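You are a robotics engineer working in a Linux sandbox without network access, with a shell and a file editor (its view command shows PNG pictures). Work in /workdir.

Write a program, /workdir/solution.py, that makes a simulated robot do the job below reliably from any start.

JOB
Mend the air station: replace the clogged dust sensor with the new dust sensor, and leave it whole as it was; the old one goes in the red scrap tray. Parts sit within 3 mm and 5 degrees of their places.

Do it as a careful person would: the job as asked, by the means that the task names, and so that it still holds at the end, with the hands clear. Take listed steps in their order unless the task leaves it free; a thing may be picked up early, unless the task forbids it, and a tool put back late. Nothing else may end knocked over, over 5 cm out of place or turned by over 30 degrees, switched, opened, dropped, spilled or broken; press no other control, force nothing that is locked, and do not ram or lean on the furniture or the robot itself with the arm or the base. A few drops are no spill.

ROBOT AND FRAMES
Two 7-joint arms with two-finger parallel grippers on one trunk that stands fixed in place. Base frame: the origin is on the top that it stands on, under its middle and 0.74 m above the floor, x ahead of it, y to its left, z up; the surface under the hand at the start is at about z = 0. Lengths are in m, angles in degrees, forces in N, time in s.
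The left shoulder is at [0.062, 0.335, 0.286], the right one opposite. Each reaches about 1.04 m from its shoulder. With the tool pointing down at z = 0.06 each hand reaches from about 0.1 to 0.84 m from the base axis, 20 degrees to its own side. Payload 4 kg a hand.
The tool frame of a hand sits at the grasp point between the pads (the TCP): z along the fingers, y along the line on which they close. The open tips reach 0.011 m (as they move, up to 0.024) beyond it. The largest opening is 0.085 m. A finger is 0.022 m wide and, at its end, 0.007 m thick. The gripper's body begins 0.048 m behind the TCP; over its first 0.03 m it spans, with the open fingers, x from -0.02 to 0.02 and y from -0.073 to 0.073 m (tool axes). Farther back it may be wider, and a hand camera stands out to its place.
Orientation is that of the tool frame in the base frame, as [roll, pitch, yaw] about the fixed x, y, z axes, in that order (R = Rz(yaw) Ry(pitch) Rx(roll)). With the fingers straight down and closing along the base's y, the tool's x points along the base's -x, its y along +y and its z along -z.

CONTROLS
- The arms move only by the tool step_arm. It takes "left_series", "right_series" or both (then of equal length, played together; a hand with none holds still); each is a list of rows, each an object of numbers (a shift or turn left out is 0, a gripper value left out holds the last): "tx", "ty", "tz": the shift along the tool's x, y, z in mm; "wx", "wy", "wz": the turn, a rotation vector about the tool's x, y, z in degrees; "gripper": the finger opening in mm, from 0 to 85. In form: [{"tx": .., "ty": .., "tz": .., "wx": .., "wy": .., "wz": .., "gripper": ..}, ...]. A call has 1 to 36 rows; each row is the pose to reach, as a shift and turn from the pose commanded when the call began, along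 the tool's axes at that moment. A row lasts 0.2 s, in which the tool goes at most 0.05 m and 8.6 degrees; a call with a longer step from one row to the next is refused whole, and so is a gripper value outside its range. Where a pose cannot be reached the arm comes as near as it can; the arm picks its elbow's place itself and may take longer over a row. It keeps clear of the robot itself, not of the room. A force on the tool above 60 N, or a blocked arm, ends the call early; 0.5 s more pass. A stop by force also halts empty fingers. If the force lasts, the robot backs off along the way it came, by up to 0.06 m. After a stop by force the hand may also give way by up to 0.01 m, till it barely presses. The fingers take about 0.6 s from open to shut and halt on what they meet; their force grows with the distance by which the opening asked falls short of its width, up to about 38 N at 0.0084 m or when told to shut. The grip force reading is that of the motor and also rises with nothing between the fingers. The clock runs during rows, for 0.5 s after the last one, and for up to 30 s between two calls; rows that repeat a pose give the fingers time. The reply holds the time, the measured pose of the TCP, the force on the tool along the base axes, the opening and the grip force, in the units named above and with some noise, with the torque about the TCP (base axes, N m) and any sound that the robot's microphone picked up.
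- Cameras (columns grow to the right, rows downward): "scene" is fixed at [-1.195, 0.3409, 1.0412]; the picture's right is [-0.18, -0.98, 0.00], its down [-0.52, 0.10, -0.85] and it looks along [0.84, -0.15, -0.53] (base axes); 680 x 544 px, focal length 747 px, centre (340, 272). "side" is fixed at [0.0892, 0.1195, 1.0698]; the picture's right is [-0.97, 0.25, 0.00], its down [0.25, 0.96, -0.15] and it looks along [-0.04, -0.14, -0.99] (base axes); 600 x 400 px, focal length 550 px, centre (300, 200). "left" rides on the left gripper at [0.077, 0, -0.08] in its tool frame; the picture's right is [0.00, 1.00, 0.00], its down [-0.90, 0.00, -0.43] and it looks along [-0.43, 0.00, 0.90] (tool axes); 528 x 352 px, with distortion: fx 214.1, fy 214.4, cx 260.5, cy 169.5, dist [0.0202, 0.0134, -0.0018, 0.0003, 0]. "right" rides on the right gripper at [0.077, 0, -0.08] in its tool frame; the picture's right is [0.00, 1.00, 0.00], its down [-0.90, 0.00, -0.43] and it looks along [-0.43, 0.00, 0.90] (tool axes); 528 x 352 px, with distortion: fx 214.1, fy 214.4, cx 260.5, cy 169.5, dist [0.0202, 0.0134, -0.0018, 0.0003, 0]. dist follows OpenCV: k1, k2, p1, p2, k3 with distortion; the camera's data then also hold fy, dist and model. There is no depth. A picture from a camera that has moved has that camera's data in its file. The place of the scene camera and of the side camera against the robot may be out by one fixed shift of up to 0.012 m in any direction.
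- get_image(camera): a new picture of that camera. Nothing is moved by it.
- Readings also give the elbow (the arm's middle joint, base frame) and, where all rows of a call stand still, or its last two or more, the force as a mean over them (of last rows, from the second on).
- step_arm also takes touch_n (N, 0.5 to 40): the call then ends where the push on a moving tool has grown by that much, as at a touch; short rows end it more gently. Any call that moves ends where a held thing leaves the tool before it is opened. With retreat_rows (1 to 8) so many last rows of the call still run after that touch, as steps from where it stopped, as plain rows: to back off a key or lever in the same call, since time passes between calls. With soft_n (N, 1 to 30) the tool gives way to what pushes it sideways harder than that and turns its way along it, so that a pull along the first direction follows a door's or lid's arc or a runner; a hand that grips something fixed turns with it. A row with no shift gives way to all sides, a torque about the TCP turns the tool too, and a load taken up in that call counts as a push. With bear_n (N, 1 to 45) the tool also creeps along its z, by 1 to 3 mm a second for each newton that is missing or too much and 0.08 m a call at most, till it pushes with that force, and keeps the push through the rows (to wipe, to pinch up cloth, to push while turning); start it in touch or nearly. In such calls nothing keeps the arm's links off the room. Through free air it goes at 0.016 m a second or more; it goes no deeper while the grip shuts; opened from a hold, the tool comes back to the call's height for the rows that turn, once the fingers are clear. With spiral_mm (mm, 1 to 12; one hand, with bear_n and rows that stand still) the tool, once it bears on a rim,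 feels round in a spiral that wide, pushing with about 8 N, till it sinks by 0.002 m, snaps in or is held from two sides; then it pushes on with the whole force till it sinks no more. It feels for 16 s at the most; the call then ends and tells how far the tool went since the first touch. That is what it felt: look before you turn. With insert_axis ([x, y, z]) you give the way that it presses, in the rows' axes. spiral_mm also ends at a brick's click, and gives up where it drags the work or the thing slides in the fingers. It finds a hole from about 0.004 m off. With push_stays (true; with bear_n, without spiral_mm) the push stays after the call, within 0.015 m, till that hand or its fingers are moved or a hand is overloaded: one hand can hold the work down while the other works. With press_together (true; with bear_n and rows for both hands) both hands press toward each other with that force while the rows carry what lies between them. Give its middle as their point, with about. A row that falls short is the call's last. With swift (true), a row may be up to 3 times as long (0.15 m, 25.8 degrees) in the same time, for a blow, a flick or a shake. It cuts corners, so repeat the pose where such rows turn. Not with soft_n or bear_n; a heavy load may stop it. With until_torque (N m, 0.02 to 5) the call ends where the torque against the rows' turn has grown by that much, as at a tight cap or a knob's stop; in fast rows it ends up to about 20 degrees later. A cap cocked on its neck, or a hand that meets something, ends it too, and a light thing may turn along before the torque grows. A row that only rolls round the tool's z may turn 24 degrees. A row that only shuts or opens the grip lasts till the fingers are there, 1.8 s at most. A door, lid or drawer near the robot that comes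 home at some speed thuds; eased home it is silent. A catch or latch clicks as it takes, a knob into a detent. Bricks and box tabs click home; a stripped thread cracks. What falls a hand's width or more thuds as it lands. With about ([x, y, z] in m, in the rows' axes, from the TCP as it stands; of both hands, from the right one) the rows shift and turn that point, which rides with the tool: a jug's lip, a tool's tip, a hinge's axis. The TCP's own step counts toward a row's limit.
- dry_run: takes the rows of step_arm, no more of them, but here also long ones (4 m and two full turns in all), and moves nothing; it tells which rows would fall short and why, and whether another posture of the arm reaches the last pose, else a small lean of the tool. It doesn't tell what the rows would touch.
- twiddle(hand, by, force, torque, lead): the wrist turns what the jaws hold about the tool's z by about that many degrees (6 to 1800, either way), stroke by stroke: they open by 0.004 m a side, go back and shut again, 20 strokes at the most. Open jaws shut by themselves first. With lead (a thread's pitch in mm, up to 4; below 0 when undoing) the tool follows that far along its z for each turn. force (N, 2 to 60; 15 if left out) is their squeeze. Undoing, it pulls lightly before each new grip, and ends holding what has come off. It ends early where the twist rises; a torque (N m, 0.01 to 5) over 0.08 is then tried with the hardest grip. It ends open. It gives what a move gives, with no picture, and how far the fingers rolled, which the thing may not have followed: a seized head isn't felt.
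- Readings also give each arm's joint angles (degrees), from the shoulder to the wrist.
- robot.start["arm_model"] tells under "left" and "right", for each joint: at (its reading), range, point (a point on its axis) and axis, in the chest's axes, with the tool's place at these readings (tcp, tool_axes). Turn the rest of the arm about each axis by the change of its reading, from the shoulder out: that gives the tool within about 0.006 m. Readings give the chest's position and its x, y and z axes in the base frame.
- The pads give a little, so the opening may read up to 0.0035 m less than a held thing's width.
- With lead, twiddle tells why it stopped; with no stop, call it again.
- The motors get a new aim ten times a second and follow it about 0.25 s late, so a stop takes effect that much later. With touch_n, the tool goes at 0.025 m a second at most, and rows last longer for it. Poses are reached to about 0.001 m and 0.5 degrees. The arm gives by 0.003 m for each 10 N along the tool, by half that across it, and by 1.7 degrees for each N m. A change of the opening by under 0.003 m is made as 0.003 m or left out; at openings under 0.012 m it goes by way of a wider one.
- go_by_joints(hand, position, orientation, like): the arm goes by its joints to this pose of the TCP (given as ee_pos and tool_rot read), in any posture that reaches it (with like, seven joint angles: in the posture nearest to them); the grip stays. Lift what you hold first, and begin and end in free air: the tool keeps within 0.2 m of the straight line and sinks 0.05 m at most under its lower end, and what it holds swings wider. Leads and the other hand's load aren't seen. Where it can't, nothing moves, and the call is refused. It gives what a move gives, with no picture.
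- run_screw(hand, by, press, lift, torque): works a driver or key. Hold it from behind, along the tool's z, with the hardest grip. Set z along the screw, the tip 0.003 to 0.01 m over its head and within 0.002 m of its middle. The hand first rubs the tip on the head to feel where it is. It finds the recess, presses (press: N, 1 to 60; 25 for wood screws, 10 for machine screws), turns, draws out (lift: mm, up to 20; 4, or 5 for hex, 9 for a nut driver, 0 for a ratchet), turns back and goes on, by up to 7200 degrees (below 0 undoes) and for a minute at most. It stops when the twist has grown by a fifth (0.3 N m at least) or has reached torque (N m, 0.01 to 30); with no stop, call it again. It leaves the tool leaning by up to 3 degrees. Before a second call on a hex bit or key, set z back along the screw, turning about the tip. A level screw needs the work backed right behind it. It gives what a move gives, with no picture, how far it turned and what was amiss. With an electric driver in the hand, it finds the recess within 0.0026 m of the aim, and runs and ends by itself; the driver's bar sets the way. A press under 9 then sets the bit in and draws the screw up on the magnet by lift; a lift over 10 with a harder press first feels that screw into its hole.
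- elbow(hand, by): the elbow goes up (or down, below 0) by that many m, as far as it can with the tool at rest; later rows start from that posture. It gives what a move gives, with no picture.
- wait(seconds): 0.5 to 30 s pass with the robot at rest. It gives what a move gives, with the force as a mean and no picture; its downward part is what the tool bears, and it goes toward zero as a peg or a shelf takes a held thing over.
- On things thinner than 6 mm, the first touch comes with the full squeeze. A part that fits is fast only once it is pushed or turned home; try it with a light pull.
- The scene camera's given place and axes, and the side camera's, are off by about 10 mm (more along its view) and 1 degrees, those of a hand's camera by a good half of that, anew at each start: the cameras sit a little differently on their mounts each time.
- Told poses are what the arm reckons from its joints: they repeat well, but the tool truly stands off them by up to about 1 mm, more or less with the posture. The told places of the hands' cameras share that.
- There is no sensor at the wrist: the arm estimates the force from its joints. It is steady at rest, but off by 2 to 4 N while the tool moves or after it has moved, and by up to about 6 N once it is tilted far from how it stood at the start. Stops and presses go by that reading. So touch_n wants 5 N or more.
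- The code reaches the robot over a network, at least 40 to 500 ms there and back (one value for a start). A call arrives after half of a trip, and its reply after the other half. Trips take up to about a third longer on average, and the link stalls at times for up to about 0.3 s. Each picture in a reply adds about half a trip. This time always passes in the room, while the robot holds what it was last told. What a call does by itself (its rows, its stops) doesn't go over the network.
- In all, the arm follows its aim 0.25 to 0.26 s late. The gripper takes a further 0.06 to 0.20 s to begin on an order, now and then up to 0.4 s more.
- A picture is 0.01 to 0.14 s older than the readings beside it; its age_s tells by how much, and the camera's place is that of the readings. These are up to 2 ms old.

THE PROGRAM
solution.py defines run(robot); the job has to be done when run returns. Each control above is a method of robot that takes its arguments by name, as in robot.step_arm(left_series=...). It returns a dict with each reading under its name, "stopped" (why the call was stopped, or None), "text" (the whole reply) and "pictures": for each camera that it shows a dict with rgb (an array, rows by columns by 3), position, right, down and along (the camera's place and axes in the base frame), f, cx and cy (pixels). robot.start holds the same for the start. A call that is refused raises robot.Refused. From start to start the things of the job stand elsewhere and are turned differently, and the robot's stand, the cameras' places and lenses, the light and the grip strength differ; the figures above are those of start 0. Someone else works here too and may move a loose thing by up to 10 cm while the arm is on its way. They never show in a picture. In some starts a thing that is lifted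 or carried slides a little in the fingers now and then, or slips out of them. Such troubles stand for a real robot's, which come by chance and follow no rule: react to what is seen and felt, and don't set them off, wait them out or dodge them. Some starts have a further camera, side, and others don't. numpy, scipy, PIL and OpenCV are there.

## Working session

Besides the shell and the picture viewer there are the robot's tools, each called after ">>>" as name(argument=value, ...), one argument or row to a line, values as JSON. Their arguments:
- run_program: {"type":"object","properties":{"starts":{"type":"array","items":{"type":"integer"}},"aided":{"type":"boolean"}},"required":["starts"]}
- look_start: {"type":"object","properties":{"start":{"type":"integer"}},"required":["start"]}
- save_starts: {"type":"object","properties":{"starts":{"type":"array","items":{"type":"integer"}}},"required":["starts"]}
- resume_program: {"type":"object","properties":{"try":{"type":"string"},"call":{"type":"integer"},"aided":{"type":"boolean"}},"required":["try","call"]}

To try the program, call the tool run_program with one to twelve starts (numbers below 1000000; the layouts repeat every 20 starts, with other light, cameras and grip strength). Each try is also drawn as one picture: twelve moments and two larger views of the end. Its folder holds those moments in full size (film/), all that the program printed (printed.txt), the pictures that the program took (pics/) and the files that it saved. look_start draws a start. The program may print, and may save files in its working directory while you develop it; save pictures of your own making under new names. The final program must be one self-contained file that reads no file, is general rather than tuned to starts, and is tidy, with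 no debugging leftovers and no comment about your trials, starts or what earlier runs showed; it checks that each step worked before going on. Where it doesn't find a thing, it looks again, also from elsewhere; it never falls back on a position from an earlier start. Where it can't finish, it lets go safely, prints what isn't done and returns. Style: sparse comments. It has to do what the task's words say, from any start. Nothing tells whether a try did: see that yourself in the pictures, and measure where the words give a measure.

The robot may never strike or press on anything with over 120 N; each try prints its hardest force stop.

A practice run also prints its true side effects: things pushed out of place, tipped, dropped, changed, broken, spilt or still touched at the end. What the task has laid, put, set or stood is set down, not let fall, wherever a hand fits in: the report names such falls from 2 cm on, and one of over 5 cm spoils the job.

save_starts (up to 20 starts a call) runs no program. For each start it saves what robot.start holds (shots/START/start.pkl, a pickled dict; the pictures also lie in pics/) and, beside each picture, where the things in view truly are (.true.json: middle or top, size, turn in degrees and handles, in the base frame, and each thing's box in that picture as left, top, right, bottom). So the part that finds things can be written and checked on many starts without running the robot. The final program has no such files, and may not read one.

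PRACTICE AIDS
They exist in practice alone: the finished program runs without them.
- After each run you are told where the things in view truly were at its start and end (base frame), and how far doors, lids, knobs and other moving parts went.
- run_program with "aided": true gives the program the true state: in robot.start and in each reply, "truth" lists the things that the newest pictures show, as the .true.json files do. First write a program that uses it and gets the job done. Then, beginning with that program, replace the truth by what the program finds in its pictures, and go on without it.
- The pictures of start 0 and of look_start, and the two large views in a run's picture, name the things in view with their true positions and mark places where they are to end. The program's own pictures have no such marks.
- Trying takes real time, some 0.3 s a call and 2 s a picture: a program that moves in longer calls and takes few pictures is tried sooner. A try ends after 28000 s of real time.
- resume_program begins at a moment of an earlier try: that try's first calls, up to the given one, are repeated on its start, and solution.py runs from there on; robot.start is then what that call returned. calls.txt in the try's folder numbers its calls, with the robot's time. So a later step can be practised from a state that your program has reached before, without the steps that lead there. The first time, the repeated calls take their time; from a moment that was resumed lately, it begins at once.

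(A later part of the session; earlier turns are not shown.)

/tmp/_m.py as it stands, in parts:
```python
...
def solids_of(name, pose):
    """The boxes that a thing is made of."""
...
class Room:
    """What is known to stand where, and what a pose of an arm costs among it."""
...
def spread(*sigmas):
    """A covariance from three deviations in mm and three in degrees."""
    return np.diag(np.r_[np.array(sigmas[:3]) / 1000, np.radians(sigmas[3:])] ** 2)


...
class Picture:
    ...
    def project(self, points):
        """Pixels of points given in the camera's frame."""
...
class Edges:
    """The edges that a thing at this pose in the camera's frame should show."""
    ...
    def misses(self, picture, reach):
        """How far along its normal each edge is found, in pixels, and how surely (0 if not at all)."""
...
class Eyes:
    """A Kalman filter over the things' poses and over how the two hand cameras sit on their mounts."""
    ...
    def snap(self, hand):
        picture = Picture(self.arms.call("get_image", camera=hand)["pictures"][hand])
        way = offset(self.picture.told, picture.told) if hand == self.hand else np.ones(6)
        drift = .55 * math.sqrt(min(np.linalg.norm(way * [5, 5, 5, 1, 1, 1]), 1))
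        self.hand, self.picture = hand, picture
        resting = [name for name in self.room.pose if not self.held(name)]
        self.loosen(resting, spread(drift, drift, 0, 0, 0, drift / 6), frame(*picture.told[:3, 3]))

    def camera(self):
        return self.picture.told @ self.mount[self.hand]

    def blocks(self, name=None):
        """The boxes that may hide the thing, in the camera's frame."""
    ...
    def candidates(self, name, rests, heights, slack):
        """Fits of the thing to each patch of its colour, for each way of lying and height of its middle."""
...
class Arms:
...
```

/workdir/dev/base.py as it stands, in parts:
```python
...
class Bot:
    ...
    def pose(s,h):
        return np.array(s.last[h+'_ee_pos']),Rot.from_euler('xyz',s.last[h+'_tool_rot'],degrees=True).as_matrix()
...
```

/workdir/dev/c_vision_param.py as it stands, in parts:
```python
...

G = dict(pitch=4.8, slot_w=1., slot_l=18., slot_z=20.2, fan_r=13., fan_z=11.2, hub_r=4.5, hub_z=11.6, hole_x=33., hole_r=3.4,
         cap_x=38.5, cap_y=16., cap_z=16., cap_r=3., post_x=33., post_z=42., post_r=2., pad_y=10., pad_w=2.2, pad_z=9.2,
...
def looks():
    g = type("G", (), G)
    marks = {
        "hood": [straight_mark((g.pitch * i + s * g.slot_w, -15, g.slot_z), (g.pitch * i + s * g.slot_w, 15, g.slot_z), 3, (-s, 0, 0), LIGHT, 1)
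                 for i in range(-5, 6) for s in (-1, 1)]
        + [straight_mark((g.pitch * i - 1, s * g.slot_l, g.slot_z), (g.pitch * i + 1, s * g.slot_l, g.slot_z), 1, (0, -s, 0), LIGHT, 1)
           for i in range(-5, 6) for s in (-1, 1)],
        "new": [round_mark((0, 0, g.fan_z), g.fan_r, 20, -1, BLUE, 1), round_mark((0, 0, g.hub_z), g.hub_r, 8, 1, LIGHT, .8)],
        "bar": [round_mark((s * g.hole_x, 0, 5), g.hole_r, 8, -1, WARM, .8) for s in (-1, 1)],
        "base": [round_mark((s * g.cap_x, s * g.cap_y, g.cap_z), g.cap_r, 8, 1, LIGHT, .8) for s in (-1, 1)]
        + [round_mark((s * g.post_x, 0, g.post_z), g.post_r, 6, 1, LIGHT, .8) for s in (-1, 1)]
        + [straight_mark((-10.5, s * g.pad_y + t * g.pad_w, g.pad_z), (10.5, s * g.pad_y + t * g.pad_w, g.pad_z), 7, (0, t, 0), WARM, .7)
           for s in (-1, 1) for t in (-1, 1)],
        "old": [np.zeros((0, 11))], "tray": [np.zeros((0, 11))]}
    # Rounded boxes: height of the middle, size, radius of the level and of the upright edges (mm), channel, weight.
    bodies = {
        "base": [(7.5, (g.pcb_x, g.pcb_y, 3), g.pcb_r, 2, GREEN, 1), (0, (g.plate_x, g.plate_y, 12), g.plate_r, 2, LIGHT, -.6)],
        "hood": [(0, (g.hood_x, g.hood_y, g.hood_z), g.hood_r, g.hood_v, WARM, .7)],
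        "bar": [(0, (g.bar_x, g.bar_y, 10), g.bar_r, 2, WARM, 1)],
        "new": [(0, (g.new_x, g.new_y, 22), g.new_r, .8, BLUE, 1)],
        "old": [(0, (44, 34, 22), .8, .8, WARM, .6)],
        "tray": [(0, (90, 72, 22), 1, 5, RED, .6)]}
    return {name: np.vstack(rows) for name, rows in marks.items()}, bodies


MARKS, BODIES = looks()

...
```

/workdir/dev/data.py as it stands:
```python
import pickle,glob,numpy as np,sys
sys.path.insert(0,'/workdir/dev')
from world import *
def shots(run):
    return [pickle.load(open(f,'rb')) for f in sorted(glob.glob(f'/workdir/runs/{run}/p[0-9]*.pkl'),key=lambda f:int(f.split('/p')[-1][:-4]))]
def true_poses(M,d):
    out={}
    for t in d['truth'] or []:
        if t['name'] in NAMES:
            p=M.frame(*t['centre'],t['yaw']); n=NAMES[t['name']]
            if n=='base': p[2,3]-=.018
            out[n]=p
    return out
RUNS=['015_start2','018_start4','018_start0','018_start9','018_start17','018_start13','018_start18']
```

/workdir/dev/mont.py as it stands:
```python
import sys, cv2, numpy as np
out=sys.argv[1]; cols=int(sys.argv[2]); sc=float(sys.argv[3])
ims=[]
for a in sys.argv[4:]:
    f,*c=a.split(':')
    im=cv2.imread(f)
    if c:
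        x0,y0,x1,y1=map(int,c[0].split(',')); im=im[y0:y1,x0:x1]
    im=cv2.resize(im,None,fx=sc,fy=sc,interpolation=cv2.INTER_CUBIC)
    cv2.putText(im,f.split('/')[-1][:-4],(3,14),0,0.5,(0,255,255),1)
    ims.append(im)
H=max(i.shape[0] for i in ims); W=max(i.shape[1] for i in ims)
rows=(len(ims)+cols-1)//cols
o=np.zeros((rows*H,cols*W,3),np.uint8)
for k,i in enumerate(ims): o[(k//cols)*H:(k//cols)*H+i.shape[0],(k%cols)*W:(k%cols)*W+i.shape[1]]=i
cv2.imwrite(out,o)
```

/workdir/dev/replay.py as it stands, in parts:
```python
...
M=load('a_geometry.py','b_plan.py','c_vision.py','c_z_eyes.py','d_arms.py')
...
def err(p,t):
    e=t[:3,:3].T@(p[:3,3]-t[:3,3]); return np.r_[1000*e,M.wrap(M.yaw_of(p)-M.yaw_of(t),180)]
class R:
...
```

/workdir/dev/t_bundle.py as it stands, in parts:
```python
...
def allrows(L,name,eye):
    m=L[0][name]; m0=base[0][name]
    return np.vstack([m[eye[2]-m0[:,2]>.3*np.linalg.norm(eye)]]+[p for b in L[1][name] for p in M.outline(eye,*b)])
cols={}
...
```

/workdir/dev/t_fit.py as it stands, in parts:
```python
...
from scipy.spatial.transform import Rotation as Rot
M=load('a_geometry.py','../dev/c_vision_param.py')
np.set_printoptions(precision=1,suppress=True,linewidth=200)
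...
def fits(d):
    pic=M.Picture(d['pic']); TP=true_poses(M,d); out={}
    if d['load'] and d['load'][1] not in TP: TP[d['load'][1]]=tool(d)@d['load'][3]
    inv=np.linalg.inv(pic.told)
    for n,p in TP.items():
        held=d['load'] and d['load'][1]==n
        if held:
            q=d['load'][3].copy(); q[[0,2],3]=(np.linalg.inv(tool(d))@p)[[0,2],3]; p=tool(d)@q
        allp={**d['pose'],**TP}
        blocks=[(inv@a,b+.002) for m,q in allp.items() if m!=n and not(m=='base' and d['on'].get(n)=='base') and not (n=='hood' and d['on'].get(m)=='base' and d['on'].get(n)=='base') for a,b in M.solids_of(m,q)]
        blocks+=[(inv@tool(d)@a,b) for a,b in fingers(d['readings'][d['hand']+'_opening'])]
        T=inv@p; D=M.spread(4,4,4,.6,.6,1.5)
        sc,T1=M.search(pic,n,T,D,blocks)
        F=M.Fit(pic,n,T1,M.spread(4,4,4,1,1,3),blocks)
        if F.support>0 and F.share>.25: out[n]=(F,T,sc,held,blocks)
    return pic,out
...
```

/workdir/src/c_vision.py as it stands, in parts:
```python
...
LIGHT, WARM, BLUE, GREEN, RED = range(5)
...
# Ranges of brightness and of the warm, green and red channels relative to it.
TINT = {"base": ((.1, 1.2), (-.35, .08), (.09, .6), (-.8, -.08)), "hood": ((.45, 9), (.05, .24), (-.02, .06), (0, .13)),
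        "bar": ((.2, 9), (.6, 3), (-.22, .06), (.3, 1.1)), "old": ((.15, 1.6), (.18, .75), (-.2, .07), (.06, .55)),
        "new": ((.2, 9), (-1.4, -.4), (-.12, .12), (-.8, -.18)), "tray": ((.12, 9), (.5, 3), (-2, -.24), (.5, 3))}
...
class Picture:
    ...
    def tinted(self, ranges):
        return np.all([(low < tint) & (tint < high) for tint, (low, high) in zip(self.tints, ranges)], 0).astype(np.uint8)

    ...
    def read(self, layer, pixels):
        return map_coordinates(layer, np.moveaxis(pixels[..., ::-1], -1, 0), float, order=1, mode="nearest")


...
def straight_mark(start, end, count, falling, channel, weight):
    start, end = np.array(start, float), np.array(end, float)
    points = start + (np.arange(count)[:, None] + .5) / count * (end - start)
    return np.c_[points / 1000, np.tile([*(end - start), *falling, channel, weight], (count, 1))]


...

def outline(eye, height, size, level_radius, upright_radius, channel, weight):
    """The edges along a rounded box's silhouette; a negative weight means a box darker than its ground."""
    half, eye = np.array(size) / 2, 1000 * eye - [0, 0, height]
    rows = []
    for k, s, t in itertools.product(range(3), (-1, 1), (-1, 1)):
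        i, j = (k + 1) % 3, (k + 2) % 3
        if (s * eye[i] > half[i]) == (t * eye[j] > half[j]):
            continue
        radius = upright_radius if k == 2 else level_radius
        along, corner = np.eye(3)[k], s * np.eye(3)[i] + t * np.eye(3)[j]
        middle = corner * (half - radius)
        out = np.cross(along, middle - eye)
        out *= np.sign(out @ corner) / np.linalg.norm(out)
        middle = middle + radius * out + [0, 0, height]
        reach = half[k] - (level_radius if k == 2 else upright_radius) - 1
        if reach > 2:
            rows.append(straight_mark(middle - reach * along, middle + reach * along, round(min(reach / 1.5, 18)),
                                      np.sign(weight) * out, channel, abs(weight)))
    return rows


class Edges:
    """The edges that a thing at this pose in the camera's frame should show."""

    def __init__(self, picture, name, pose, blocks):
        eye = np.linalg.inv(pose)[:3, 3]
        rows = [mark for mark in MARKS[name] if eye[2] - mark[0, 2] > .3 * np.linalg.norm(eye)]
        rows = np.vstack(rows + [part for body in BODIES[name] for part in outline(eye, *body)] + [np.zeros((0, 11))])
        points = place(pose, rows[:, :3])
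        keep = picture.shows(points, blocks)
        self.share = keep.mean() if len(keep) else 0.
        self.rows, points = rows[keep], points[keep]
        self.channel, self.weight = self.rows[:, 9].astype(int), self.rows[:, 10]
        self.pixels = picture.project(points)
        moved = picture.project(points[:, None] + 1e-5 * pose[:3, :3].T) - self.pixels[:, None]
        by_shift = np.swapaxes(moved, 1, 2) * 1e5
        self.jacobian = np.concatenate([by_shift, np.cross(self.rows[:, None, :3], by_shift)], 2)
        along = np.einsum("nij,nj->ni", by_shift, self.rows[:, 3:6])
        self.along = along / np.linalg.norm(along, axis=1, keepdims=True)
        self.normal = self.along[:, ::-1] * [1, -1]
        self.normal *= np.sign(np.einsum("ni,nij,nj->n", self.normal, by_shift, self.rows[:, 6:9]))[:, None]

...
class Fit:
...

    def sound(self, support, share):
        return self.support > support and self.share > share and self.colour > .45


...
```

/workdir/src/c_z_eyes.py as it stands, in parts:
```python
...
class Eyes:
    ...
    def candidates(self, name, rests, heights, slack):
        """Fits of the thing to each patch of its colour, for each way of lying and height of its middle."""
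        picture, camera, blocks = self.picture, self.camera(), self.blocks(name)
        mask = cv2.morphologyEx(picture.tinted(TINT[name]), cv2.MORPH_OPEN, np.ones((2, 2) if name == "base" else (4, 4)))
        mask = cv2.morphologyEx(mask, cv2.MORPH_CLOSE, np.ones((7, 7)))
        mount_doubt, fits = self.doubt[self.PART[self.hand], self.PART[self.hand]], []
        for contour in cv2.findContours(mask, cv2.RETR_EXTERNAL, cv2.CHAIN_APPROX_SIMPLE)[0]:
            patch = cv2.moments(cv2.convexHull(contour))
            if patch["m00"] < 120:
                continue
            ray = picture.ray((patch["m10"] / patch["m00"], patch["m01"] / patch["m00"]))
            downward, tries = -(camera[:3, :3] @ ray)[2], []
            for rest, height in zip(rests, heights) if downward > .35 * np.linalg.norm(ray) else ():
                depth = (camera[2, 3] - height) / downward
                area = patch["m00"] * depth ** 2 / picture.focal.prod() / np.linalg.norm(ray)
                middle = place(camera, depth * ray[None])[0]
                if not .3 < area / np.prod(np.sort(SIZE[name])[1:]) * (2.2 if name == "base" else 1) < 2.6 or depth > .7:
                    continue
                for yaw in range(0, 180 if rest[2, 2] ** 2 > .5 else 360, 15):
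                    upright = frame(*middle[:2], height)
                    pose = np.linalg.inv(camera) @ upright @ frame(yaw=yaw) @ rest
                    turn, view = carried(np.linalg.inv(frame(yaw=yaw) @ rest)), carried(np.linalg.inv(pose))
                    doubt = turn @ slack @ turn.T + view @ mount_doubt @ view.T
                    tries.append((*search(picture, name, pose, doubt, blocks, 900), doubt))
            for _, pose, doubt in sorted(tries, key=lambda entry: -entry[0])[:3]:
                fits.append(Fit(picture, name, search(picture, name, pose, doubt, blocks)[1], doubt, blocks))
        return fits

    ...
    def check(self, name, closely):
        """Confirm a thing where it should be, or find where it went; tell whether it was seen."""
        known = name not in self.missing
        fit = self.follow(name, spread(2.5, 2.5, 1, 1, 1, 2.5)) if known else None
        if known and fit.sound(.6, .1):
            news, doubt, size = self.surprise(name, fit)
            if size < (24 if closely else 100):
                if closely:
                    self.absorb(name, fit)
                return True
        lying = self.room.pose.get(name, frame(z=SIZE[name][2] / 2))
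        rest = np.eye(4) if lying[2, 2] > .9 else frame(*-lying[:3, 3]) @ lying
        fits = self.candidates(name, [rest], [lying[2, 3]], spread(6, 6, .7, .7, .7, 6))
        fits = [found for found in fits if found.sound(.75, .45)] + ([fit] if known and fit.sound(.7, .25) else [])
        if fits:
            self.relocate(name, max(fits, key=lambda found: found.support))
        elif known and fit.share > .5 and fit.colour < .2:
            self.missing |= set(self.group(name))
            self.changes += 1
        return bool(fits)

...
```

```bash
cd /workdir && python - <<'E'
s=open('/workdir/src/c_z_eyes.py').read()
s=s.replace('''        mask = cv2.morphologyEx(picture.tinted(TINT[name]), cv2.MORPH_OPEN, np.ones((2, 2) if name == "base" else (4, 4)))
        mask = cv2.morphologyEx(mask, cv2.MORPH_CLOSE, np.ones((7, 7)))
''','''        mask = cv2.morphologyEx(picture.tinted(TINT[name]), cv2.MORPH_OPEN, np.ones((2, 2)))
        mask = cv2.morphologyEx(mask, cv2.MORPH_CLOSE, np.ones((9, 9)))
        mask = cv2.morphologyEx(mask, cv2.MORPH_OPEN, np.ones((4, 4)))
''')
s=s.replace("if known and fit.sound(.6, .1):","if known and fit.sound(.6, .1, .25):").replace("found.sound(.75, .45)]","found.sound(.72, .45, .45)]").replace("fit.sound(.7, .25) else","fit.sound(.7, .25, .3) else")
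open('/workdir/src/c_z_eyes.py','w').write(s)
s=open('/workdir/src/c_vision.py').read()
s=s.replace('''    def sound(self, support, share):
        return self.support > support and self.share > share and self.colour > .45''','''    def sound(self, support, share, colour):
        return self.support > support and self.share > share and self.colour > colour''').replace('"hood": ((.45, 9), (.05, .24)','"hood": ((.4, 9), (.045, .24)')
open('/workdir/src/c_vision.py','w').write(s)
E
python dev/replay.py 018_start13 018_start17 > /tmp/o1 & python dev/replay.py 015_start2 018_start0 018_start4 018_start9 018_start18 > /tmp/o2; wait; head -3 /tmp/o1; sed 's/ cam\[.*\] u[0-9.]*//; s/ v1.00//g; s/ c1.00//g' /tmp/o2 | cut -c1-150;  python dev/mont.py /tmp/m.png 4 1 /tmp/tab_*.png
```

```text
1 l scan 1.5s hood s1.00 v1.00 c1.00 x1 |base [ 2.1  0.1 -0.  -0.5] cam[-1.1  3.   0.2] u4.4 CHANGE missing {'tray', 'new'}
2 r scan 0.7s hood s1.00 v0.88 c1.00 x5; tray s0.75 v1.00 c0.80 x3 |base [-0.   1.4 -0.   0. ] cam[ 0.8 -1.   0.2] u3.5 CHANGE missing {'new'}
3 l base 0.3s hood s1.00 v1.00 c1.00 x2 |base [ 1.5  1.3 -0.   0. ] cam[-1.3  1.1  0.8] u2.0 missing {'new'}
1 l scan 1.3s hood s0.96 x15; new s0.81 x0; tray s1.00 x7 |base [ 6.2  5.5 -0.   0.6] CHANGE
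2 r scan 0.4s hood s0.97 x18; new s0.87 c0.86 x6; tray s1.00 x8 |base [ 5.3  6.3 -0.   0.7]
3 r base 0.3s hood s0.86 x7 |base [ 1.7 -0.  -0.   0.8]
4 r base 0.4s hood s1.00 x6 |base [ 0.2  0.7 -0.   0.7]
5 r base 0.3s hood s1.00 x3 |base [ 0.6  0.  -0.   0.7]
6 r base 0.2s hood s0.89 c0.91 x1 |base [ 0.2 -0.4 -0.   0.6]
7 r base 0.2s hood s0.88 c0.62 x1 |base [ 0.2 -0.2 -0.   0.5]
8 r bare 0.2s hood s0.80 c0.44 x2 |hood [-0.7 -0.4  0.6  0.2]
9 r base 0.1s base s0.98 v0.81 c0.87 x1 |base [ 0.9  0.1 -0.   0.2]
10 r base 0.2s base s0.93 v0.71 c0.90 x1 |base [ 0.8  0.3 -0.   0.1]
11 r bare 0.1s bar s1.00 c0.92 x1 |bar [0.8 0.1 0.  0. ]
12 r base 0.3s base s0.94 v0.85 c0.91 x1 |base [ 0.7  0.2 -0.   0.1]
13 r base 0.3s base s0.92 v0.81 c0.92 x0 |base [ 0.7  0.3 -0.   0.1]
14 r tray 0.2s old s0.72 c0.95 x6; tray s1.00 v0.88 c0.63 x3 |tray [ 0.8 -0.6  0.   0. ] |old [-0.2 -0.3  0.4 -0.1]
15 r tray 0.2s tray s0.85 v0.70 c0.84 x1 |tray [ 0.7 -0.7  0.   0. ] |old [-0.1  0.1  0.3  0.4]
16 r new 0.4s new s1.00 x1 |new [ 1.6 -0.3  0.  -0.3]
17 r new 0.2s new s1.00 c0.87 x2 |new [ 1.2 -0.5  0.  -0.2]
18 r base 0.2s new s0.94 c0.97 x1; base s0.94 v0.80 c0.86 x0 |base [ 0.5  0.  -0.   0.1] |new [-0.3  0.1  1.1  0.1]
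19 r base 0.2s new s0.94 c0.94 x0; base s0.91 v0.56 c0.90 x0 |base [ 0.6  0.1 -0.   0.2] |new [ 0.4 -0.4  1.2 -0.4]
20 r bar 0.1s bar s1.00 x0 |bar [0.1 0.1 0.  0.1]
21 r bar 0.1s bar s0.95 x1 |bar [0.2 0.1 0.  0.2]
22 r base 0.2s bar s0.98 c0.88 x0; base s0.98 v0.63 c0.77 x0 |base [ 0.7  0.1 -0.   0.2] |bar [ 0.6 -0.5  0.3 -0.1]
23 r base 0.2s bar s0.98 c0.87 x1; base s0.95 v0.53 c0.84 x1 |base [ 0.5  0.  -0.   0.2] |bar [ 0.6 -0.4  0.2 -0.1]
24 r hood 0.1s hood s0.95 x1 |hood [0.6 0.2 0.  0.2]
25 r hood 0.2s hood s0.87 x1 |hood [0.4 0.3 0.  0. ]
26 r base 0.2s hood s0.88 c0.88 x0; base s0.95 v0.40 c0.71 x1 |base [ 0.8 -0.1 -0.  -0.1] |hood [ 0.1  0.  -0.1 -0.1]
27 r base 0.2s hood s0.84 c0.86 x0; base s0.97 v0.23 c0.69 x1 |base [ 0.5 -0.  -0.   0. ] |hood [ 0.2  0.   0.4 -0. ]
1 l scan 1.5s hood s0.75 v0.99 c0.67 x4; new s0.91 c0.77 x3; tray s1.00 x6 |base [ 2.8  6.4 -0.   0.3] CHANGE
2 r scan 0.2s hood s0.94 c0.74 x4; new s0.72 c0.67 x12; tray s0.98 x11 |base [ 1.2  1.8 -0.   0. ]
3 r base 0.3s hood s0.94 c0.67 x2 |base [-0.1  2.3 -0.   0.2]
4 r base 0.2s hood s1.00 x10 |base [-0.3  0.1 -0.   0.1]
5 r base 0.3s hood s1.00 x3 |base [-0.5 -0.3 -0.   0.1]
6 r base 0.1s hood s1.00 x1 |base [-0.1 -0.5 -0.   0.1]
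7 r base 0.1s hood s1.00 x0 |base [-0.1 -0.3 -0.   0.1]
8 r bare 0.1s hood s0.85 v0.90 c0.94 x2 |hood [ 0.7 -0.6 -0.4  0.3]
9 r base 0.2s base s0.94 v0.81 c0.81 x1 |base [-0.3 -0.1 -0.   0.2]
10 r base 0.3s base s0.84 v0.72 c0.85 x1 |base [-0.3 -0.  -0.   0.1]
11 r bare 0.3s bar s0.95 c0.89 x1 |bar [ 0.9  0.3 -0.3  0.7]
12 r base 0.5s base s0.92 v0.75 c0.85 x0 |base [-0.   0.1 -0.   0. ]
13 r base 0.4s base s0.84 v0.81 c0.92 x1 |base [-0.2 -0.  -0.   0. ]
14 r tray 0.3s old s0.71 c0.87 x1; tray s0.98 v0.90 c0.96 x1 |tray [ 0.4 -0.6  0.   0.5] |old [-0.1 -0.3 -0.1 -0.3]
15 r tray 0.6s tray s0.79 v0.69 c0.93 x0 |tray [0.2 2.2 0.  1.1] |old [-0.  -0.  -0.1 -0.2]
16 l base 0.3s base s0.98 v0.98 c0.97 x3 |base [-0.8  0.1 -0.  -0.1]
17 l base 0.2s base s0.89 v0.98 c0.95 x1 |base [-0.4 -0.  -0.  -0.1]
18 l base 0.2s base s0.93 v0.98 c0.73 x1 |base [ 0.1 -0.  -0.  -0.1]
19 l new 0.2s new s1.00 c0.95 x4 |new [-0.5  0.6  0.  -0.5]
20 l new 0.2s new s1.00 c0.99 x2 |new [-0.5  0.6  0.  -0.3]
21 l bare 0.3s new s0.96 c0.93 x1 |new [ 0.1  0.6  0.3 -0. ]
22 r new 0.1s new s1.00 c0.88 x1 |new [ 0.3  0.5  0.  -0.3]
23 r new 0.1s new s1.00 c0.87 x1 |new [ 0.3  0.4  0.  -0.3]
24 r base 0.1s new s0.95 c0.94 x0; base s0.94 v0.78 c0.77 x0 |base [-0.3 -0.3 -0.   0. ] |new [ 0.9 -0.   0.3 -0. ]
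25 r base 0.1s new s0.95 c0.95 x1; base s0.80 v0.71 c0.71 x1 |base [-0.4 -0.  -0.   0.1] |new [ 0.8 -0.2  0.6 -0. ]
26 r bar 0.1s bar s1.00 x0 |bar [-0.3  0.2  0.  -0.2]
27 r bar 0.1s bar s0.95 c0.94 x1 |bar [-0.1  0.3  0.  -0.2]
28 r base 0.1s bar s0.90 c0.85 x1; base s0.94 v0.64 c0.73 x0 |base [-0.2 -0.1 -0.  -0. ] |bar [ 0.7  0.  -0.2  0.3]
29 r base 0.1s bar s0.93 c0.90 x3; base s0.76 v0.54 c0.68 x2 |base [-0.4 -0.1 -0.   0. ] |bar [-0.3 -1.   0.  -0.2]
30 r hood 0.1s hood s1.00 x3 |hood [ 0.2 -0.3  0.   0.2]
31 r hood 0.1s hood s0.99 x1 |hood [ 0.3 -0.3  0.   0.1]
32 r base 0.1s hood s0.90 v0.91 c0.96 x1; base s0.94 v0.42 c0.90 x0 |base [-0.3  0.  -0.   0. ] |hood [-0.2 -0.6 -0.  -0.2]
33 r base 0.1s hood s0.92 v0.91 c0.92 x4; base s0.86 v0.11 x8 |base [-0.7 -0.1 -0.  -0.3] |hood [-0.4  0.2 -0.6 -0.2]
1 l scan 0.7s hood s1.00 x3; new s0.90 v0.83 c0.89 x0; tray s1.00 x1 |base [ 3.4  0.5 -0.   0.7] CHANGE
2 r scan 0.2s hood s0.99 x7; new s0.83 c0.95 x1; tray s0.98 x3 |base [ 2.2  0.6 -0.   0.2]
3 r base 0.2s hood s0.92 x2 |base [ 0.2  0.5 -0.   0.3]
4 r base 0.2s hood s0.85 x1 |base [-0.2  0.3 -0.   0.3]
5 r base 0.2s hood s1.00 x2 |base [ 0.6  0.5 -0.   0.3]
6 r base 0.1s hood s0.99 x1 |base [ 0.9  0.1 -0.   0.3]
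7 r base 0.1s hood s0.98 x1 |base [ 0.7  0.1 -0.   0.3]
8 r bare 0.1s hood s0.92 c0.81 x0 |hood [ 0.4 -0.2 -0.3  0.1]
9 r base 0.1s base s0.98 v0.82 c0.87 x1 |base [ 0.9  0.5 -0.   0.2]
10 r base 0.1s base s0.95 v0.73 c0.93 x0 |base [ 0.9  0.6 -0.   0.2]
11 r bare 0.1s bar s0.93 c0.87 x1 |bar [ 1.1 -0.1  0.3 -0.5]
12 r base 0.1s base s0.98 v0.84 c0.88 x0 |base [ 1.   0.5 -0.   0.2]
13 r base 0.2s base s0.91 v0.83 c0.91 x0 |base [ 0.9  0.4 -0.   0.2]
14 r tray 0.1s old s0.81 c0.98 x2; tray s0.98 v0.88 c0.88 x3 |tray [ 0.1 -0.8  0.  -0.2] |old [ 1.9 -0.2 -0.5 -0.2]
15 r tray 0.1s tray s0.84 v0.74 c0.93 x2 |tray [ 0.1 -1.2  0.  -0.3] |old [ 1.4  0.1 -0.4 -0.2]
16 r new 0.1s new s1.00 x19 |new [-1.1  0.3  0.  -0.3]
17 r new 0.1s new s1.00 c0.91 x1 |new [-0.7  0.4  0.  -0.3]
18 r base 0.1s new s0.94 c0.91 x1; base s0.99 v0.72 c0.78 x0 |base [ 0.7  0.6 -0.   0.3] |new [-0.5 -0.2  0.8 -0. ]
19 r base 0.1s new s0.94 c0.92 x2; base s0.92 v0.54 c0.98 x1 |base [ 0.9  0.4 -0.   0.3] |new [-0.9  0.1  0.6 -0.1]
20 r bar 0.2s bar s1.00 c0.96 x1 |bar [ 0.7  0.5  0.  -0.3]
21 r bar 0.1s bar s0.95 c0.96 x0 |bar [ 0.7  0.5  0.  -0.4]
22 r base 0.1s bar s0.95 c0.88 x0; base s1.00 v0.63 c0.85 x0 |base [ 0.9  0.3 -0.   0.4] |bar [1.2 0.  0.3 0.1]
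23 r base 0.1s bar s0.92 c0.87 x0; base s1.00 v0.51 c0.99 x0 |base [ 0.8  0.3 -0.   0.4] |bar [ 0.7 -0.3  0.1  0.1]
24 r hood 0.1s hood s0.99 c0.96 x1 |hood [1.2 0.6 0.  0.5]
25 r hood 0.1s hood s0.96 x1 |hood [0.9 0.5 0.  0.5]
26 r base 0.1s hood s0.93 c0.88 x3; base s0.98 v0.37 c0.87 x0 |base [ 0.9  0.6 -0.   0.3] |hood [ 0.   0.1  0.  -0. ]
27 r base 0.1s hood s0.93 c0.88 x2; base s1.00 v0.23 c0.66 x1 |base [ 0.9  0.6 -0.   0.3] |hood [ 0.5  0.2  0.3 -0.5]
1 l scan 0.7s hood s0.97 c0.84 x1; tray s1.00 x3 |base [ 4.9 -3.4 -0.   1. ] CHANGE missing {'new'}
2 r scan 0.3s hood s0.97 c0.81 x3; tray s1.00 x5 |base [ 2.7 -3.3 -0.   0.4] missing {'new'}
3 r base 0.2s hood s0.89 x11 |base [ 1.1 -0.8 -0.   0.4] missing {'new'}
4 r base 0.3s hood s1.00 x2; new s0.87 v0.74 c0.87 x0 |base [ 0.4 -0.5 -0.   0.3] CHANGE
5 r base 0.2s hood s1.00 x3 |base [ 0.5  0.5 -0.   0.2]
6 r base 0.1s hood s0.98 x1 |base [ 0.3  0.4 -0.   0.1]
7 r base 0.1s hood s0.98 x1 |base [ 0.5  0.3 -0.   0.1]
8 r bare 0.1s hood s0.94 c0.96 x0 |hood [ 0.1 -0.1  0.   0.3]
9 r base 0.1s base s0.96 v0.82 c0.73 x1 |base [ 0.5 -0.2 -0.   0.3]
10 r base 0.1s base s0.89 v0.71 c0.86 x0 |base [ 0.4 -0.2 -0.   0.3]
11 r bare 0.1s bar s0.97 c0.88 x0 |bar [ 0.4 -0.1 -0.1  0.3]
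12 r base 0.1s base s0.98 v0.75 c0.83 x0 |base [ 0.5 -0.3 -0.   0.3]
13 r base 0.1s base s0.95 v0.81 c0.89 x0 |base [ 0.6 -0.3 -0.   0.4]
14 r tray 0.1s old s0.59 c0.98 x1; tray s1.00 v0.89 c0.97 x1 |tray [ 0.5  0.   0.  -0.2] |old [ 0.8 -0.3 -0.  -0. ]
15 r tray 0.1s tray s0.73 v0.70 c0.82 x6 |tray [ 0.4  0.5  0.  -0.3] |old [ 0.3 -0.1 -0.8 -0. ]
16 r new 0.2s new s1.00 x14 |new [-1.2 -0.1  0.   0.3]
17 r new 0.1s new s1.00 c0.88 x2 |new [-0.9  0.   0.   0.3]
18 r base 0.1s new s0.95 c0.91 x1; base s0.97 v0.73 c0.78 x0 |base [ 0.6 -0.1 -0.   0.4] |new [ 0.2 -0.1  1.1  0.1]
19 r base 0.1s new s0.93 c0.93 x0; base s0.88 v0.54 c0.98 x1 |base [ 0.5 -0.2 -0.   0.4] |new [-0.4  0.1  0.5  0.2]
20 r bar 0.1s bar s1.00 c0.89 x1 |bar [ 1.  -0.3  0.   0.3]
21 r bar 0.1s bar s0.95 c0.94 x1 |bar [ 0.9 -0.3  0.   0.3]
22 r base 0.1s bar s0.95 c0.89 x1; base s0.99 v0.63 c0.77 x1 |base [ 0.4  0.  -0.   0.3] |bar [ 0.4 -0.4 -0.2  0. ]
23 r base 0.1s bar s0.97 c0.93 x0; base s0.93 v0.51 c0.91 x2 |base [ 0.6 -0.  -0.   0.4] |bar [ 0.4 -0.4  0.2  0.1]
24 r hood 0.1s hood s0.99 x1 |hood [0.5 0.  0.  0.5]
25 r hood 0.1s hood s0.87 x1 |hood [ 0.3 -0.1  0.   0.4]
26 r base 0.1s hood s0.86 c0.79 x1; base s0.96 v0.42 c0.81 x0 |base [ 0.4 -0.  -0.   0.4] |hood [ 0.4 -0.6 -0.5  0.3]
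27 r base 0.1s hood s0.86 c0.91 x0; base s1.00 v0.11 x0 |base [ 0.2 -0.  -0.   0.3] |hood [-0.1 -0.5 -0.   0.4]
1 l scan 0.6s hood s1.00 x6; new s0.82 c0.80 x1; tray s1.00 x5 |base [ 5.3  3.8 -0.  -0.3] CHANGE
2 r scan 0.2s hood s1.00 v0.86 x12; new s0.93 c0.80 x3; tray s1.00 x12 |base [ 3.4  2.4 -0.  -0.1]
3 r base 0.2s hood s0.86 x3 |base [ 0.3  0.9 -0.  -0.2]
4 r base 0.2s hood s1.00 x2 |base [ 0.4  0.7 -0.  -0.2]
5 r base 0.2s hood s0.99 x1 |base [ 0.5  0.4 -0.  -0.2]
6 r base 0.1s hood s0.99 v0.90 x0 |base [ 0.2  0.2 -0.  -0.3]
7 r base 0.1s hood s0.95 x1 |base [ 0.2  0.3 -0.  -0.3]
8 r bare 0.1s hood s0.93 c0.89 x1 |hood [-0.7  0.1 -0.  -0.1]
9 r base 0.2s base s1.00 v0.73 c0.88 x1 |base [ 0.7  0.7 -0.  -0.3]
10 r base 0.1s base s0.98 v0.73 c0.90 x0 |base [ 0.7  0.7 -0.  -0.3]
11 r bare 0.1s bar s0.93 c0.92 x1 |bar [0.4 0.1 0.1 0.2]
12 r base 0.2s base s1.00 v0.74 c0.83 x1 |base [ 0.7  0.5 -0.  -0.2]
13 r base 0.1s base s0.96 v0.84 c0.88 x1 |base [ 0.8  0.7 -0.  -0.2]
14 r tray 0.1s old s0.69 c0.92 x1; tray s1.00 v0.89 c0.94 x2 |tray [0.8 0.7 0.  0.5] |old [ 0.  -0.2  0.8 -0.3]
15 r tray 0.1s tray s0.76 v0.69 c0.82 x19 |tray [0.8 1.7 0.  0.4] |old [0.2 0.5 3.3 0.1]
16 r new 0.1s new s1.00 c0.95 x2 |new [-0.2  0.2  0.   0. ]
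17 r new 0.1s new s1.00 c0.83 x1 |new [-0.1  0.2  0.   0.1]
```

View /tmp/m.png

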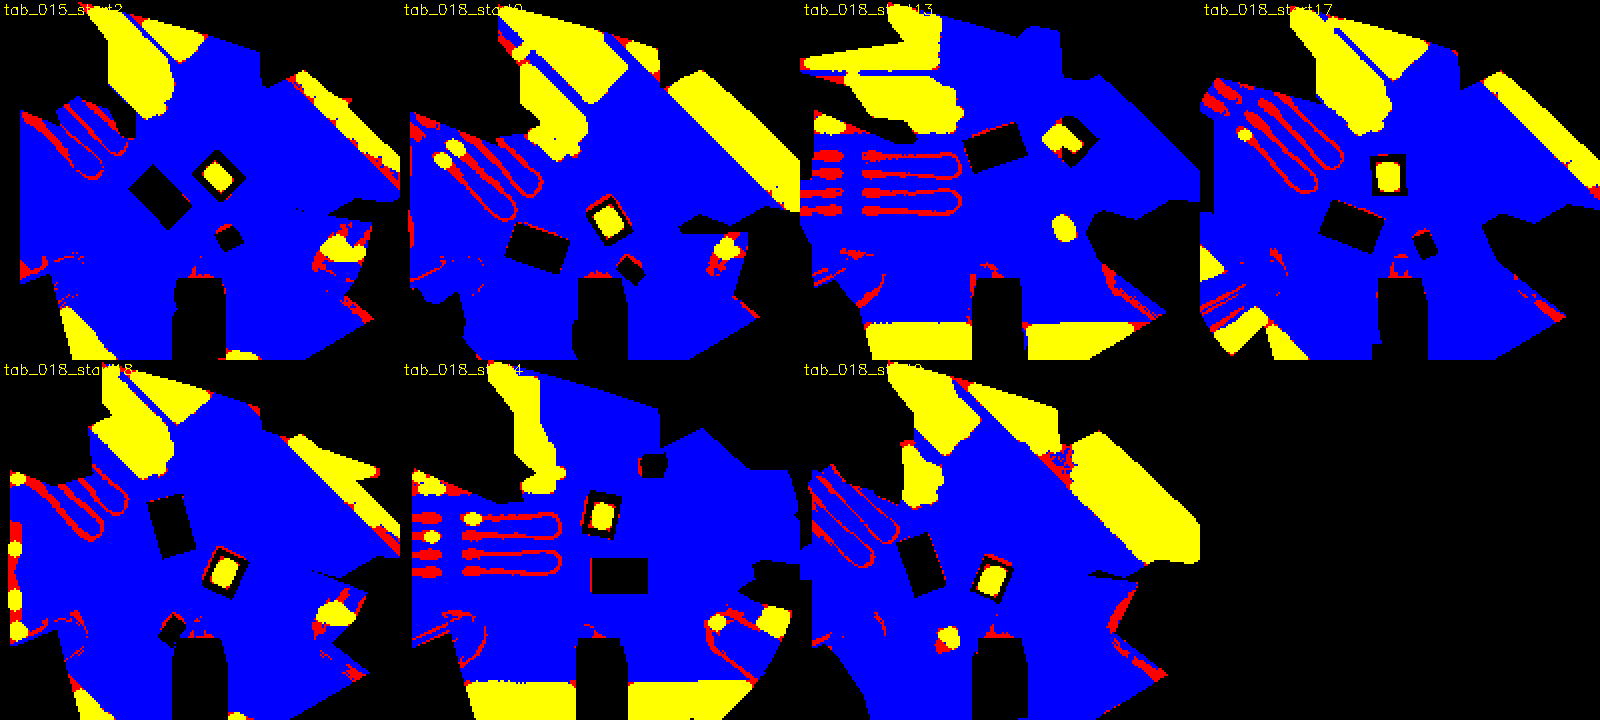

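```bash
cd /workdir && cat > /tmp/dn.py <<'E'
import sys; sys.path.insert(0,'/workdir/dev')
from replay import *
ims=[]
for r,i in (('018_start13',2),('018_start9',1),('018_start9',2),('018_start0',2),('018_start17',1)):
    d=shots(r)[i-1]; rob=R(); rob.start=d['readings']; rob.d=d; room=M.Room([[0,0,0]]); arms=M.Arms(rob,room); E=M.Eyes(arms,room)
    E.snap(d['hand']); pic=E.picture; T=true_poses(M,d)['new']
    fits=E.candidates('new',[np.eye(4)],[.011],M.spread(6,6,.7,.7,.7,6))
    print(r,i,[(round(f.support,2),round(f.share,2),round(f.colour,2),err(E.camera()@f.pose,T)) for f in fits])
    c=pic.project((np.linalg.inv(pic.told)@T)[:3,3]).astype(int); s=8
    im=cv2.resize(d['pic']['rgb'][c[1]-22:c[1]+22,c[0]-22:c[0]+22,::-1],None,fx=s,fy=s,interpolation=cv2.INTER_CUBIC)
    m=cv2.resize(pic.tinted(M.TINT['new'])[c[1]-22:c[1]+22,c[0]-22:c[0]+22]*255,None,fx=s,fy=s,interpolation=0)
    if fits:
        f=max(fits,key=lambda f:f.support); e=M.Edges(pic,'new',f.pose,E.blocks('new')); mi,su=e.misses(pic,1.2)
        for p,a,w in zip(e.pixels,mi,su): cv2.circle(im,tuple(((p-c+22.5)*s).astype(int).tolist()),2,(0,0,255) if w==0 else (0,255,0) if abs(a)<1.1 else (0,255,255),-1)
    ims.append(np.vstack([im,np.dstack([m]*3)]))
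cv2.imwrite('/tmp/m.png',np.hstack(ims))
E
python /tmp/dn.py
```

```text
018_start13 2 [(np.float64(0.73), np.float64(1.0), np.float64(0.99), array([  5.9,  11.3, -12.3,   0.3])), (np.float64(0.77), np.float64(1.0), np.float64(0.99), array([  7. ,  12.4, -14.8,   0.6])), (np.float64(0.78), np.float64(1.0), np.float64(0.98), array([  7.5,  13. , -16. ,   0. ]))]
018_start9 1 [(np.float64(0.68), np.float64(1.0), np.float64(0.7), array([ 1.2,  8.1, -2.3,  1.2])), (np.float64(0.67), np.float64(1.0), np.float64(0.81), array([ 1.6,  8.4, -2.9,  0.7])), (np.float64(0.69), np.float64(1.0), np.float64(0.82), array([ 1.6,  8.5, -3. ,  1.2]))]
018_start9 2 [(np.float64(0.68), np.float64(1.0), np.float64(0.67), array([ 1.1,  0.8, -4.7,  0.6])), (np.float64(0.68), np.float64(1.0), np.float64(0.67), array([ 1.6,  1.2, -5.6,  0.2])), (np.float64(0.7), np.float64(1.0), np.float64(0.66), array([ 1.1,  0.6, -4.5,  0.9]))]
018_start0 2 [(np.float64(0.77), np.float64(1.0), np.float64(0.76), array([-6.7,  9. , -6.9, -1.7])), (np.float64(0.75), np.float64(1.0), np.float64(0.76), array([-6.5,  8.8, -6.5, -2. ])), (np.float64(0.81), np.float64(1.0), np.float64(0.83), array([ -9.1,  10.4, -11.5,  -0.3]))]
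018_start17 1 [(np.float64(0.88), np.float64(1.0), np.float64(1.0), array([ 2.2,  2.5, -2. , -0.2])), (np.float64(0.88), np.float64(1.0), np.float64(1.0), array([ 2.5,  2.6, -2.4, -0.1])), (np.float64(0.88), np.float64(1.0), np.float64(1.0), array([ 2.9,  2.6, -3.8, -0. ]))]
```

View /tmp/m.png

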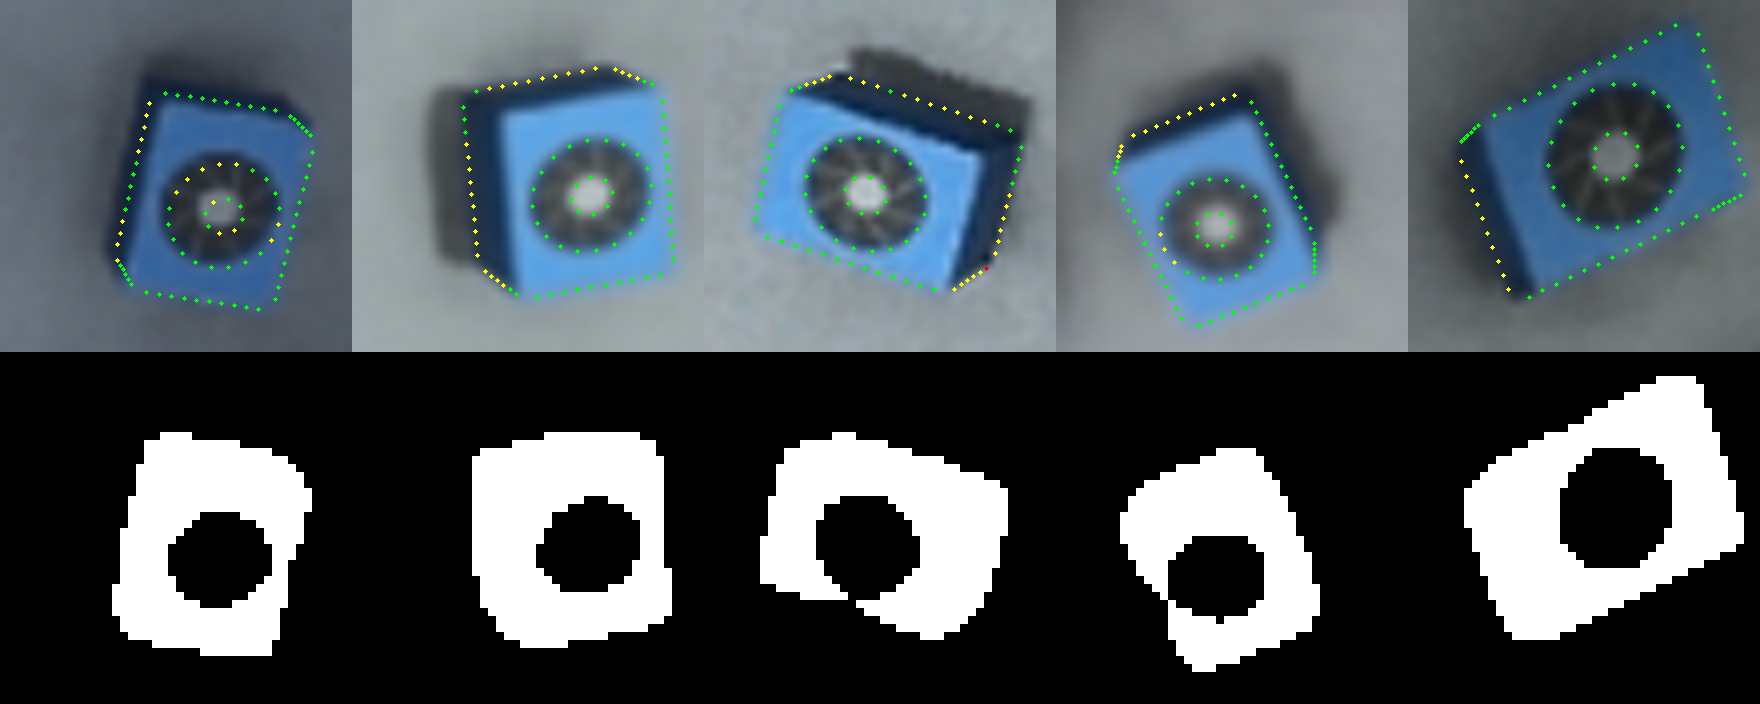

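```bash
cd /workdir && python - <<'E'
s=open('/workdir/src/c_vision.py').read()
a=s.index("def outline"); b=s.index("class Edges")
s=s[:a]+'''def outline(eye, top, height, size, level_radius, upright_radius, channel, weight):
    """The edges along a rounded box's silhouette; a negative weight means a box darker than its ground.

    Given the axis that points up, the sides count as shaded: the top's rim shows, and a narrow side doesn't.
    """
    half, eye = np.array(size) / 2, 1000 * eye - [0, 0, height]
    rows = []
    for k, s, t in itertools.product(range(3), (-1, 1), (-1, 1)):
        i, j = (k + 1) % 3, (k + 2) % 3
        facing = [axis for axis, side in ((i, s), (j, t)) if side * eye[axis] > half[axis]]
        radius = upright_radius if k == 2 else level_radius
        along, corner = np.eye(3)[k], s * np.eye(3)[i] + t * np.eye(3)[j]
        middle, reach = corner * (half - radius), half[k] - (level_radius if k == 2 else upright_radius) - 1
        if len(facing) == 2 and top in facing:
            middle, out = middle + .7 * radius * corner, corner * (1 - 2 * np.eye(3)[top])
        elif len(facing) == 1:
            out = np.cross(along, middle - eye)
            out *= np.sign(out @ corner) / np.linalg.norm(out)
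            middle, side = middle + radius * out, facing[0]
            if top not in (None, side) and size[top] * (abs(eye[side]) - half[side]) < .024 * eye @ eye:
                continue
        else:
            continue
        if reach > 2:
            middle[2] += height
            rows.append(straight_mark(middle - reach * along, middle + reach * along, round(min(reach / 1.5, 18)),
                                      np.sign(weight) * out, channel, abs(weight) * (1 if len(facing) == 1 else .7)))
    return rows


'''+s[b:]
s=s.replace('''        rows = np.vstack(rows + [part for body in BODIES[name] for part in outline(eye, *body)] + [np.zeros((0, 11))])''','''        top = None if name in ("base", "hood") else int(np.abs(picture.told[2, :3] @ pose[:3, :3]).argmax())
        rows = np.vstack(rows + [part for body in BODIES[name] for part in outline(eye, top, *body)] + [np.zeros((0, 11))])''')
open('/workdir/src/c_vision.py','w').write(s)

p=open('/workdir/dev/c_vision_param.py').read()
a=p.index("G = dict("); b=p.index("def outline")
q=p[a:b].replace("    return {name: np.vstack(rows) for name, rows in marks.items()}, bodies","    marks['old']=marks['tray']=[]\n    return marks, bodies").replace('(44, 34, 22), .8, .8, WARM','(g.new_x, g.new_y, 22), g.new_r, .8, WARM')
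q=q.replace("MARKS, BODIES = looks()","""G.update({'pitch': 4.78, 'slot_w': 1.06, 'slot_l': 17.95, 'slot_z': 20.4, 'fan_r': 12.95, 'fan_z': 10.8, 'hub_r': 4.4, 'hub_z': 10.8, 'hole_x': 33., 'hole_r': 3.33, 'cap_x': 38.9, 'cap_y': 16., 'cap_z': 15.7, 'cap_r': 2.75, 'post_x': 33., 'post_z': 42.3, 'post_r': 1.5, 'pad_y': 10., 'pad_w': 2.1, 'pad_z': 9., 'pcb_x': 95.8, 'pcb_y': 52., 'pcb_r': 2.3, 'plate_x': 132.1, 'plate_y': 80.4, 'plate_r': 1.8, 'hood_x': 100.7, 'hood_y': 56.8, 'hood_z': 40.8, 'hood_r': 2.3, 'hood_v': 4.3, 'bar_x': 82., 'bar_y': 16.1, 'bar_r': .3, 'new_x': 43.7, 'new_y': 33.8, 'new_r': .8})
MARKS, BODIES = looks()""")
open('/workdir/dev/c_vision_param.py','w').write(q)
t=open('/workdir/dev/t_fit.py').read().replace("'../dev/c_vision_param.py'","'c_vision.py','../dev/c_vision_param.py'")
t=t.replace("        T=inv@p;","        if n=='base': blocks+=[(inv@a,b) for a,b in M.solids_of(n,p)[3:]]\n        T=inv@p;")
open('/workdir/dev/t_fit.py','w').write(t)
t=open('/workdir/dev/t_bundle.py').read()
t=t.replace("    return np.vstack([m[eye[2]-m0[:,2]>.3*np.linalg.norm(eye)]]+[p for b in L[1][name] for p in M.outline(eye,*b)])","    return np.vstack([a for a,b in zip(m,m0) if eye[2]-b[0,2]>.3*np.linalg.norm(eye)]+[p for b in L[1][name] for p in M.outline(eye,None if name in('base','hood') else 2,*b)])")
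open('/workdir/dev/t_bundle.py','w').write(t)
E
python /tmp/dn.py | cut -c1-330; SB=.001 SF=.001 python dev/t_bundle.py | grep -v "^('0"
```

```text
018_start13 2 [(np.float64(1.0), np.float64(1.0), np.float64(0.99), array([-2.3,  2.9,  7.7,  0.7])), (np.float64(0.99), np.float64(1.0), np.float64(0.99), array([-1.6,  3.6,  6. ,  0.5])), (np.float64(1.0), np.float64(1.0), np.float64(0.99), array([-2.3,  2.8,  7.9,  0.9]))]
018_start9 1 [(np.float64(1.0), np.float64(1.0), np.float64(0.64), array([-2.1,  4.3,  4.8,  1.2])), (np.float64(1.0), np.float64(1.0), np.float64(0.65), array([-1.2,  5.2,  3. ,  1. ])), (np.float64(1.0), np.float64(1.0), np.float64(0.76), array([-1.8,  4.6,  4.2,  1.2]))]
018_start9 2 [(np.float64(1.0), np.float64(1.0), np.float64(0.63), array([-0.2, -1. , -1.8,  0.5])), (np.float64(1.0), np.float64(1.0), np.float64(0.63), array([-0.2, -0.9, -1.7,  0.5])), (np.float64(1.0), np.float64(1.0), np.float64(0.62), array([-0.6, -1.4, -0.9,  0.6]))]
018_start0 2 [(np.float64(0.95), np.float64(1.0), np.float64(0.68), array([-1.1,  4.8,  4.1, -0.4])), (np.float64(0.95), np.float64(1.0), np.float64(0.68), array([-0.9,  4.6,  4.7, -0.6])), (np.float64(0.98), np.float64(1.0), np.float64(0.66), array([ 0.5,  3.7,  7.4, -0.9]))]
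018_start17 1 [(np.float64(1.0), np.float64(1.0), np.float64(1.0), array([ 0.7,  2.4,  1.9, -0.3])), (np.float64(1.0), np.float64(1.0), np.float64(1.0), array([ 0.6,  2.5,  2. , -0.3])), (np.float64(1.0), np.float64(1.0), np.float64(1.0), array([ 1.4,  2.6, -0. , -0.2]))]
rms px 0.2917365891190685 37580 prior chi 0.3472006364290938
{'pitch': 4.79, 'slot_w': 1.06, 'slot_l': 17.95, 'slot_z': 20.47, 'fan_r': 12.99, 'fan_z': 10.95, 'hub_r': 4.41, 'hub_z': 10.94, 'hole_x': 33.02, 'hole_r': 3.33, 'cap_x': 38.96, 'cap_y': 16.02, 'cap_z': 15.73, 'cap_r': 2.77, 'post_x': 32.99, 'post_z': 42.35, 'post_r': 1.53, 'pad_y': 9.98, 'pad_w': 2.11, 'pad_z': 9.03, 'pcb_x': 95.86, 'pcb_y': 52.09, 'pcb_r': 2.39, 'plate_x': 132.1, 'plate_y': 80.36, 'plate_r': 1.72, 'hood_x': 100.7, 'hood_y': 56.84, 'hood_z': 40.96, 'hood_r': 2.28, 'hood_v': 4.2, 'bar_x': 82.17, 'bar_y': 16.15, 'bar_r': -0.11, 'new_x': 44.21, 'new_y': 34.05, 'new_r': 1.22}
base 82 mean [-0.05  0.05 -0.   -0.    0.    0.05] sd [0.15 0.13 0.01 0.   0.   0.16] px 0.333
hood 109 mean [ 0.1  -0.05  0.03  0.01  0.01 -0.02] sd [0.34 0.6  0.13 0.02 0.05 0.11] px 0.263
bar 79 mean [-0.02 -0.01 -0.01  0.    0.06  0.04] sd [0.29 0.21 0.09 0.01 0.16 0.16] px 0.222
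new 89 mean [ 0.02 -0.04 -0.02  0.01 -0.01  0.01] sd [0.25 0.26 0.12 0.03 0.12 0.1 ] px 0.321
old 36 mean [-0.04  0.06  0.   -0.    0.02  0.01] sd [0.11 0.16 0.05 0.01 0.13 0.04] px 0.331
```

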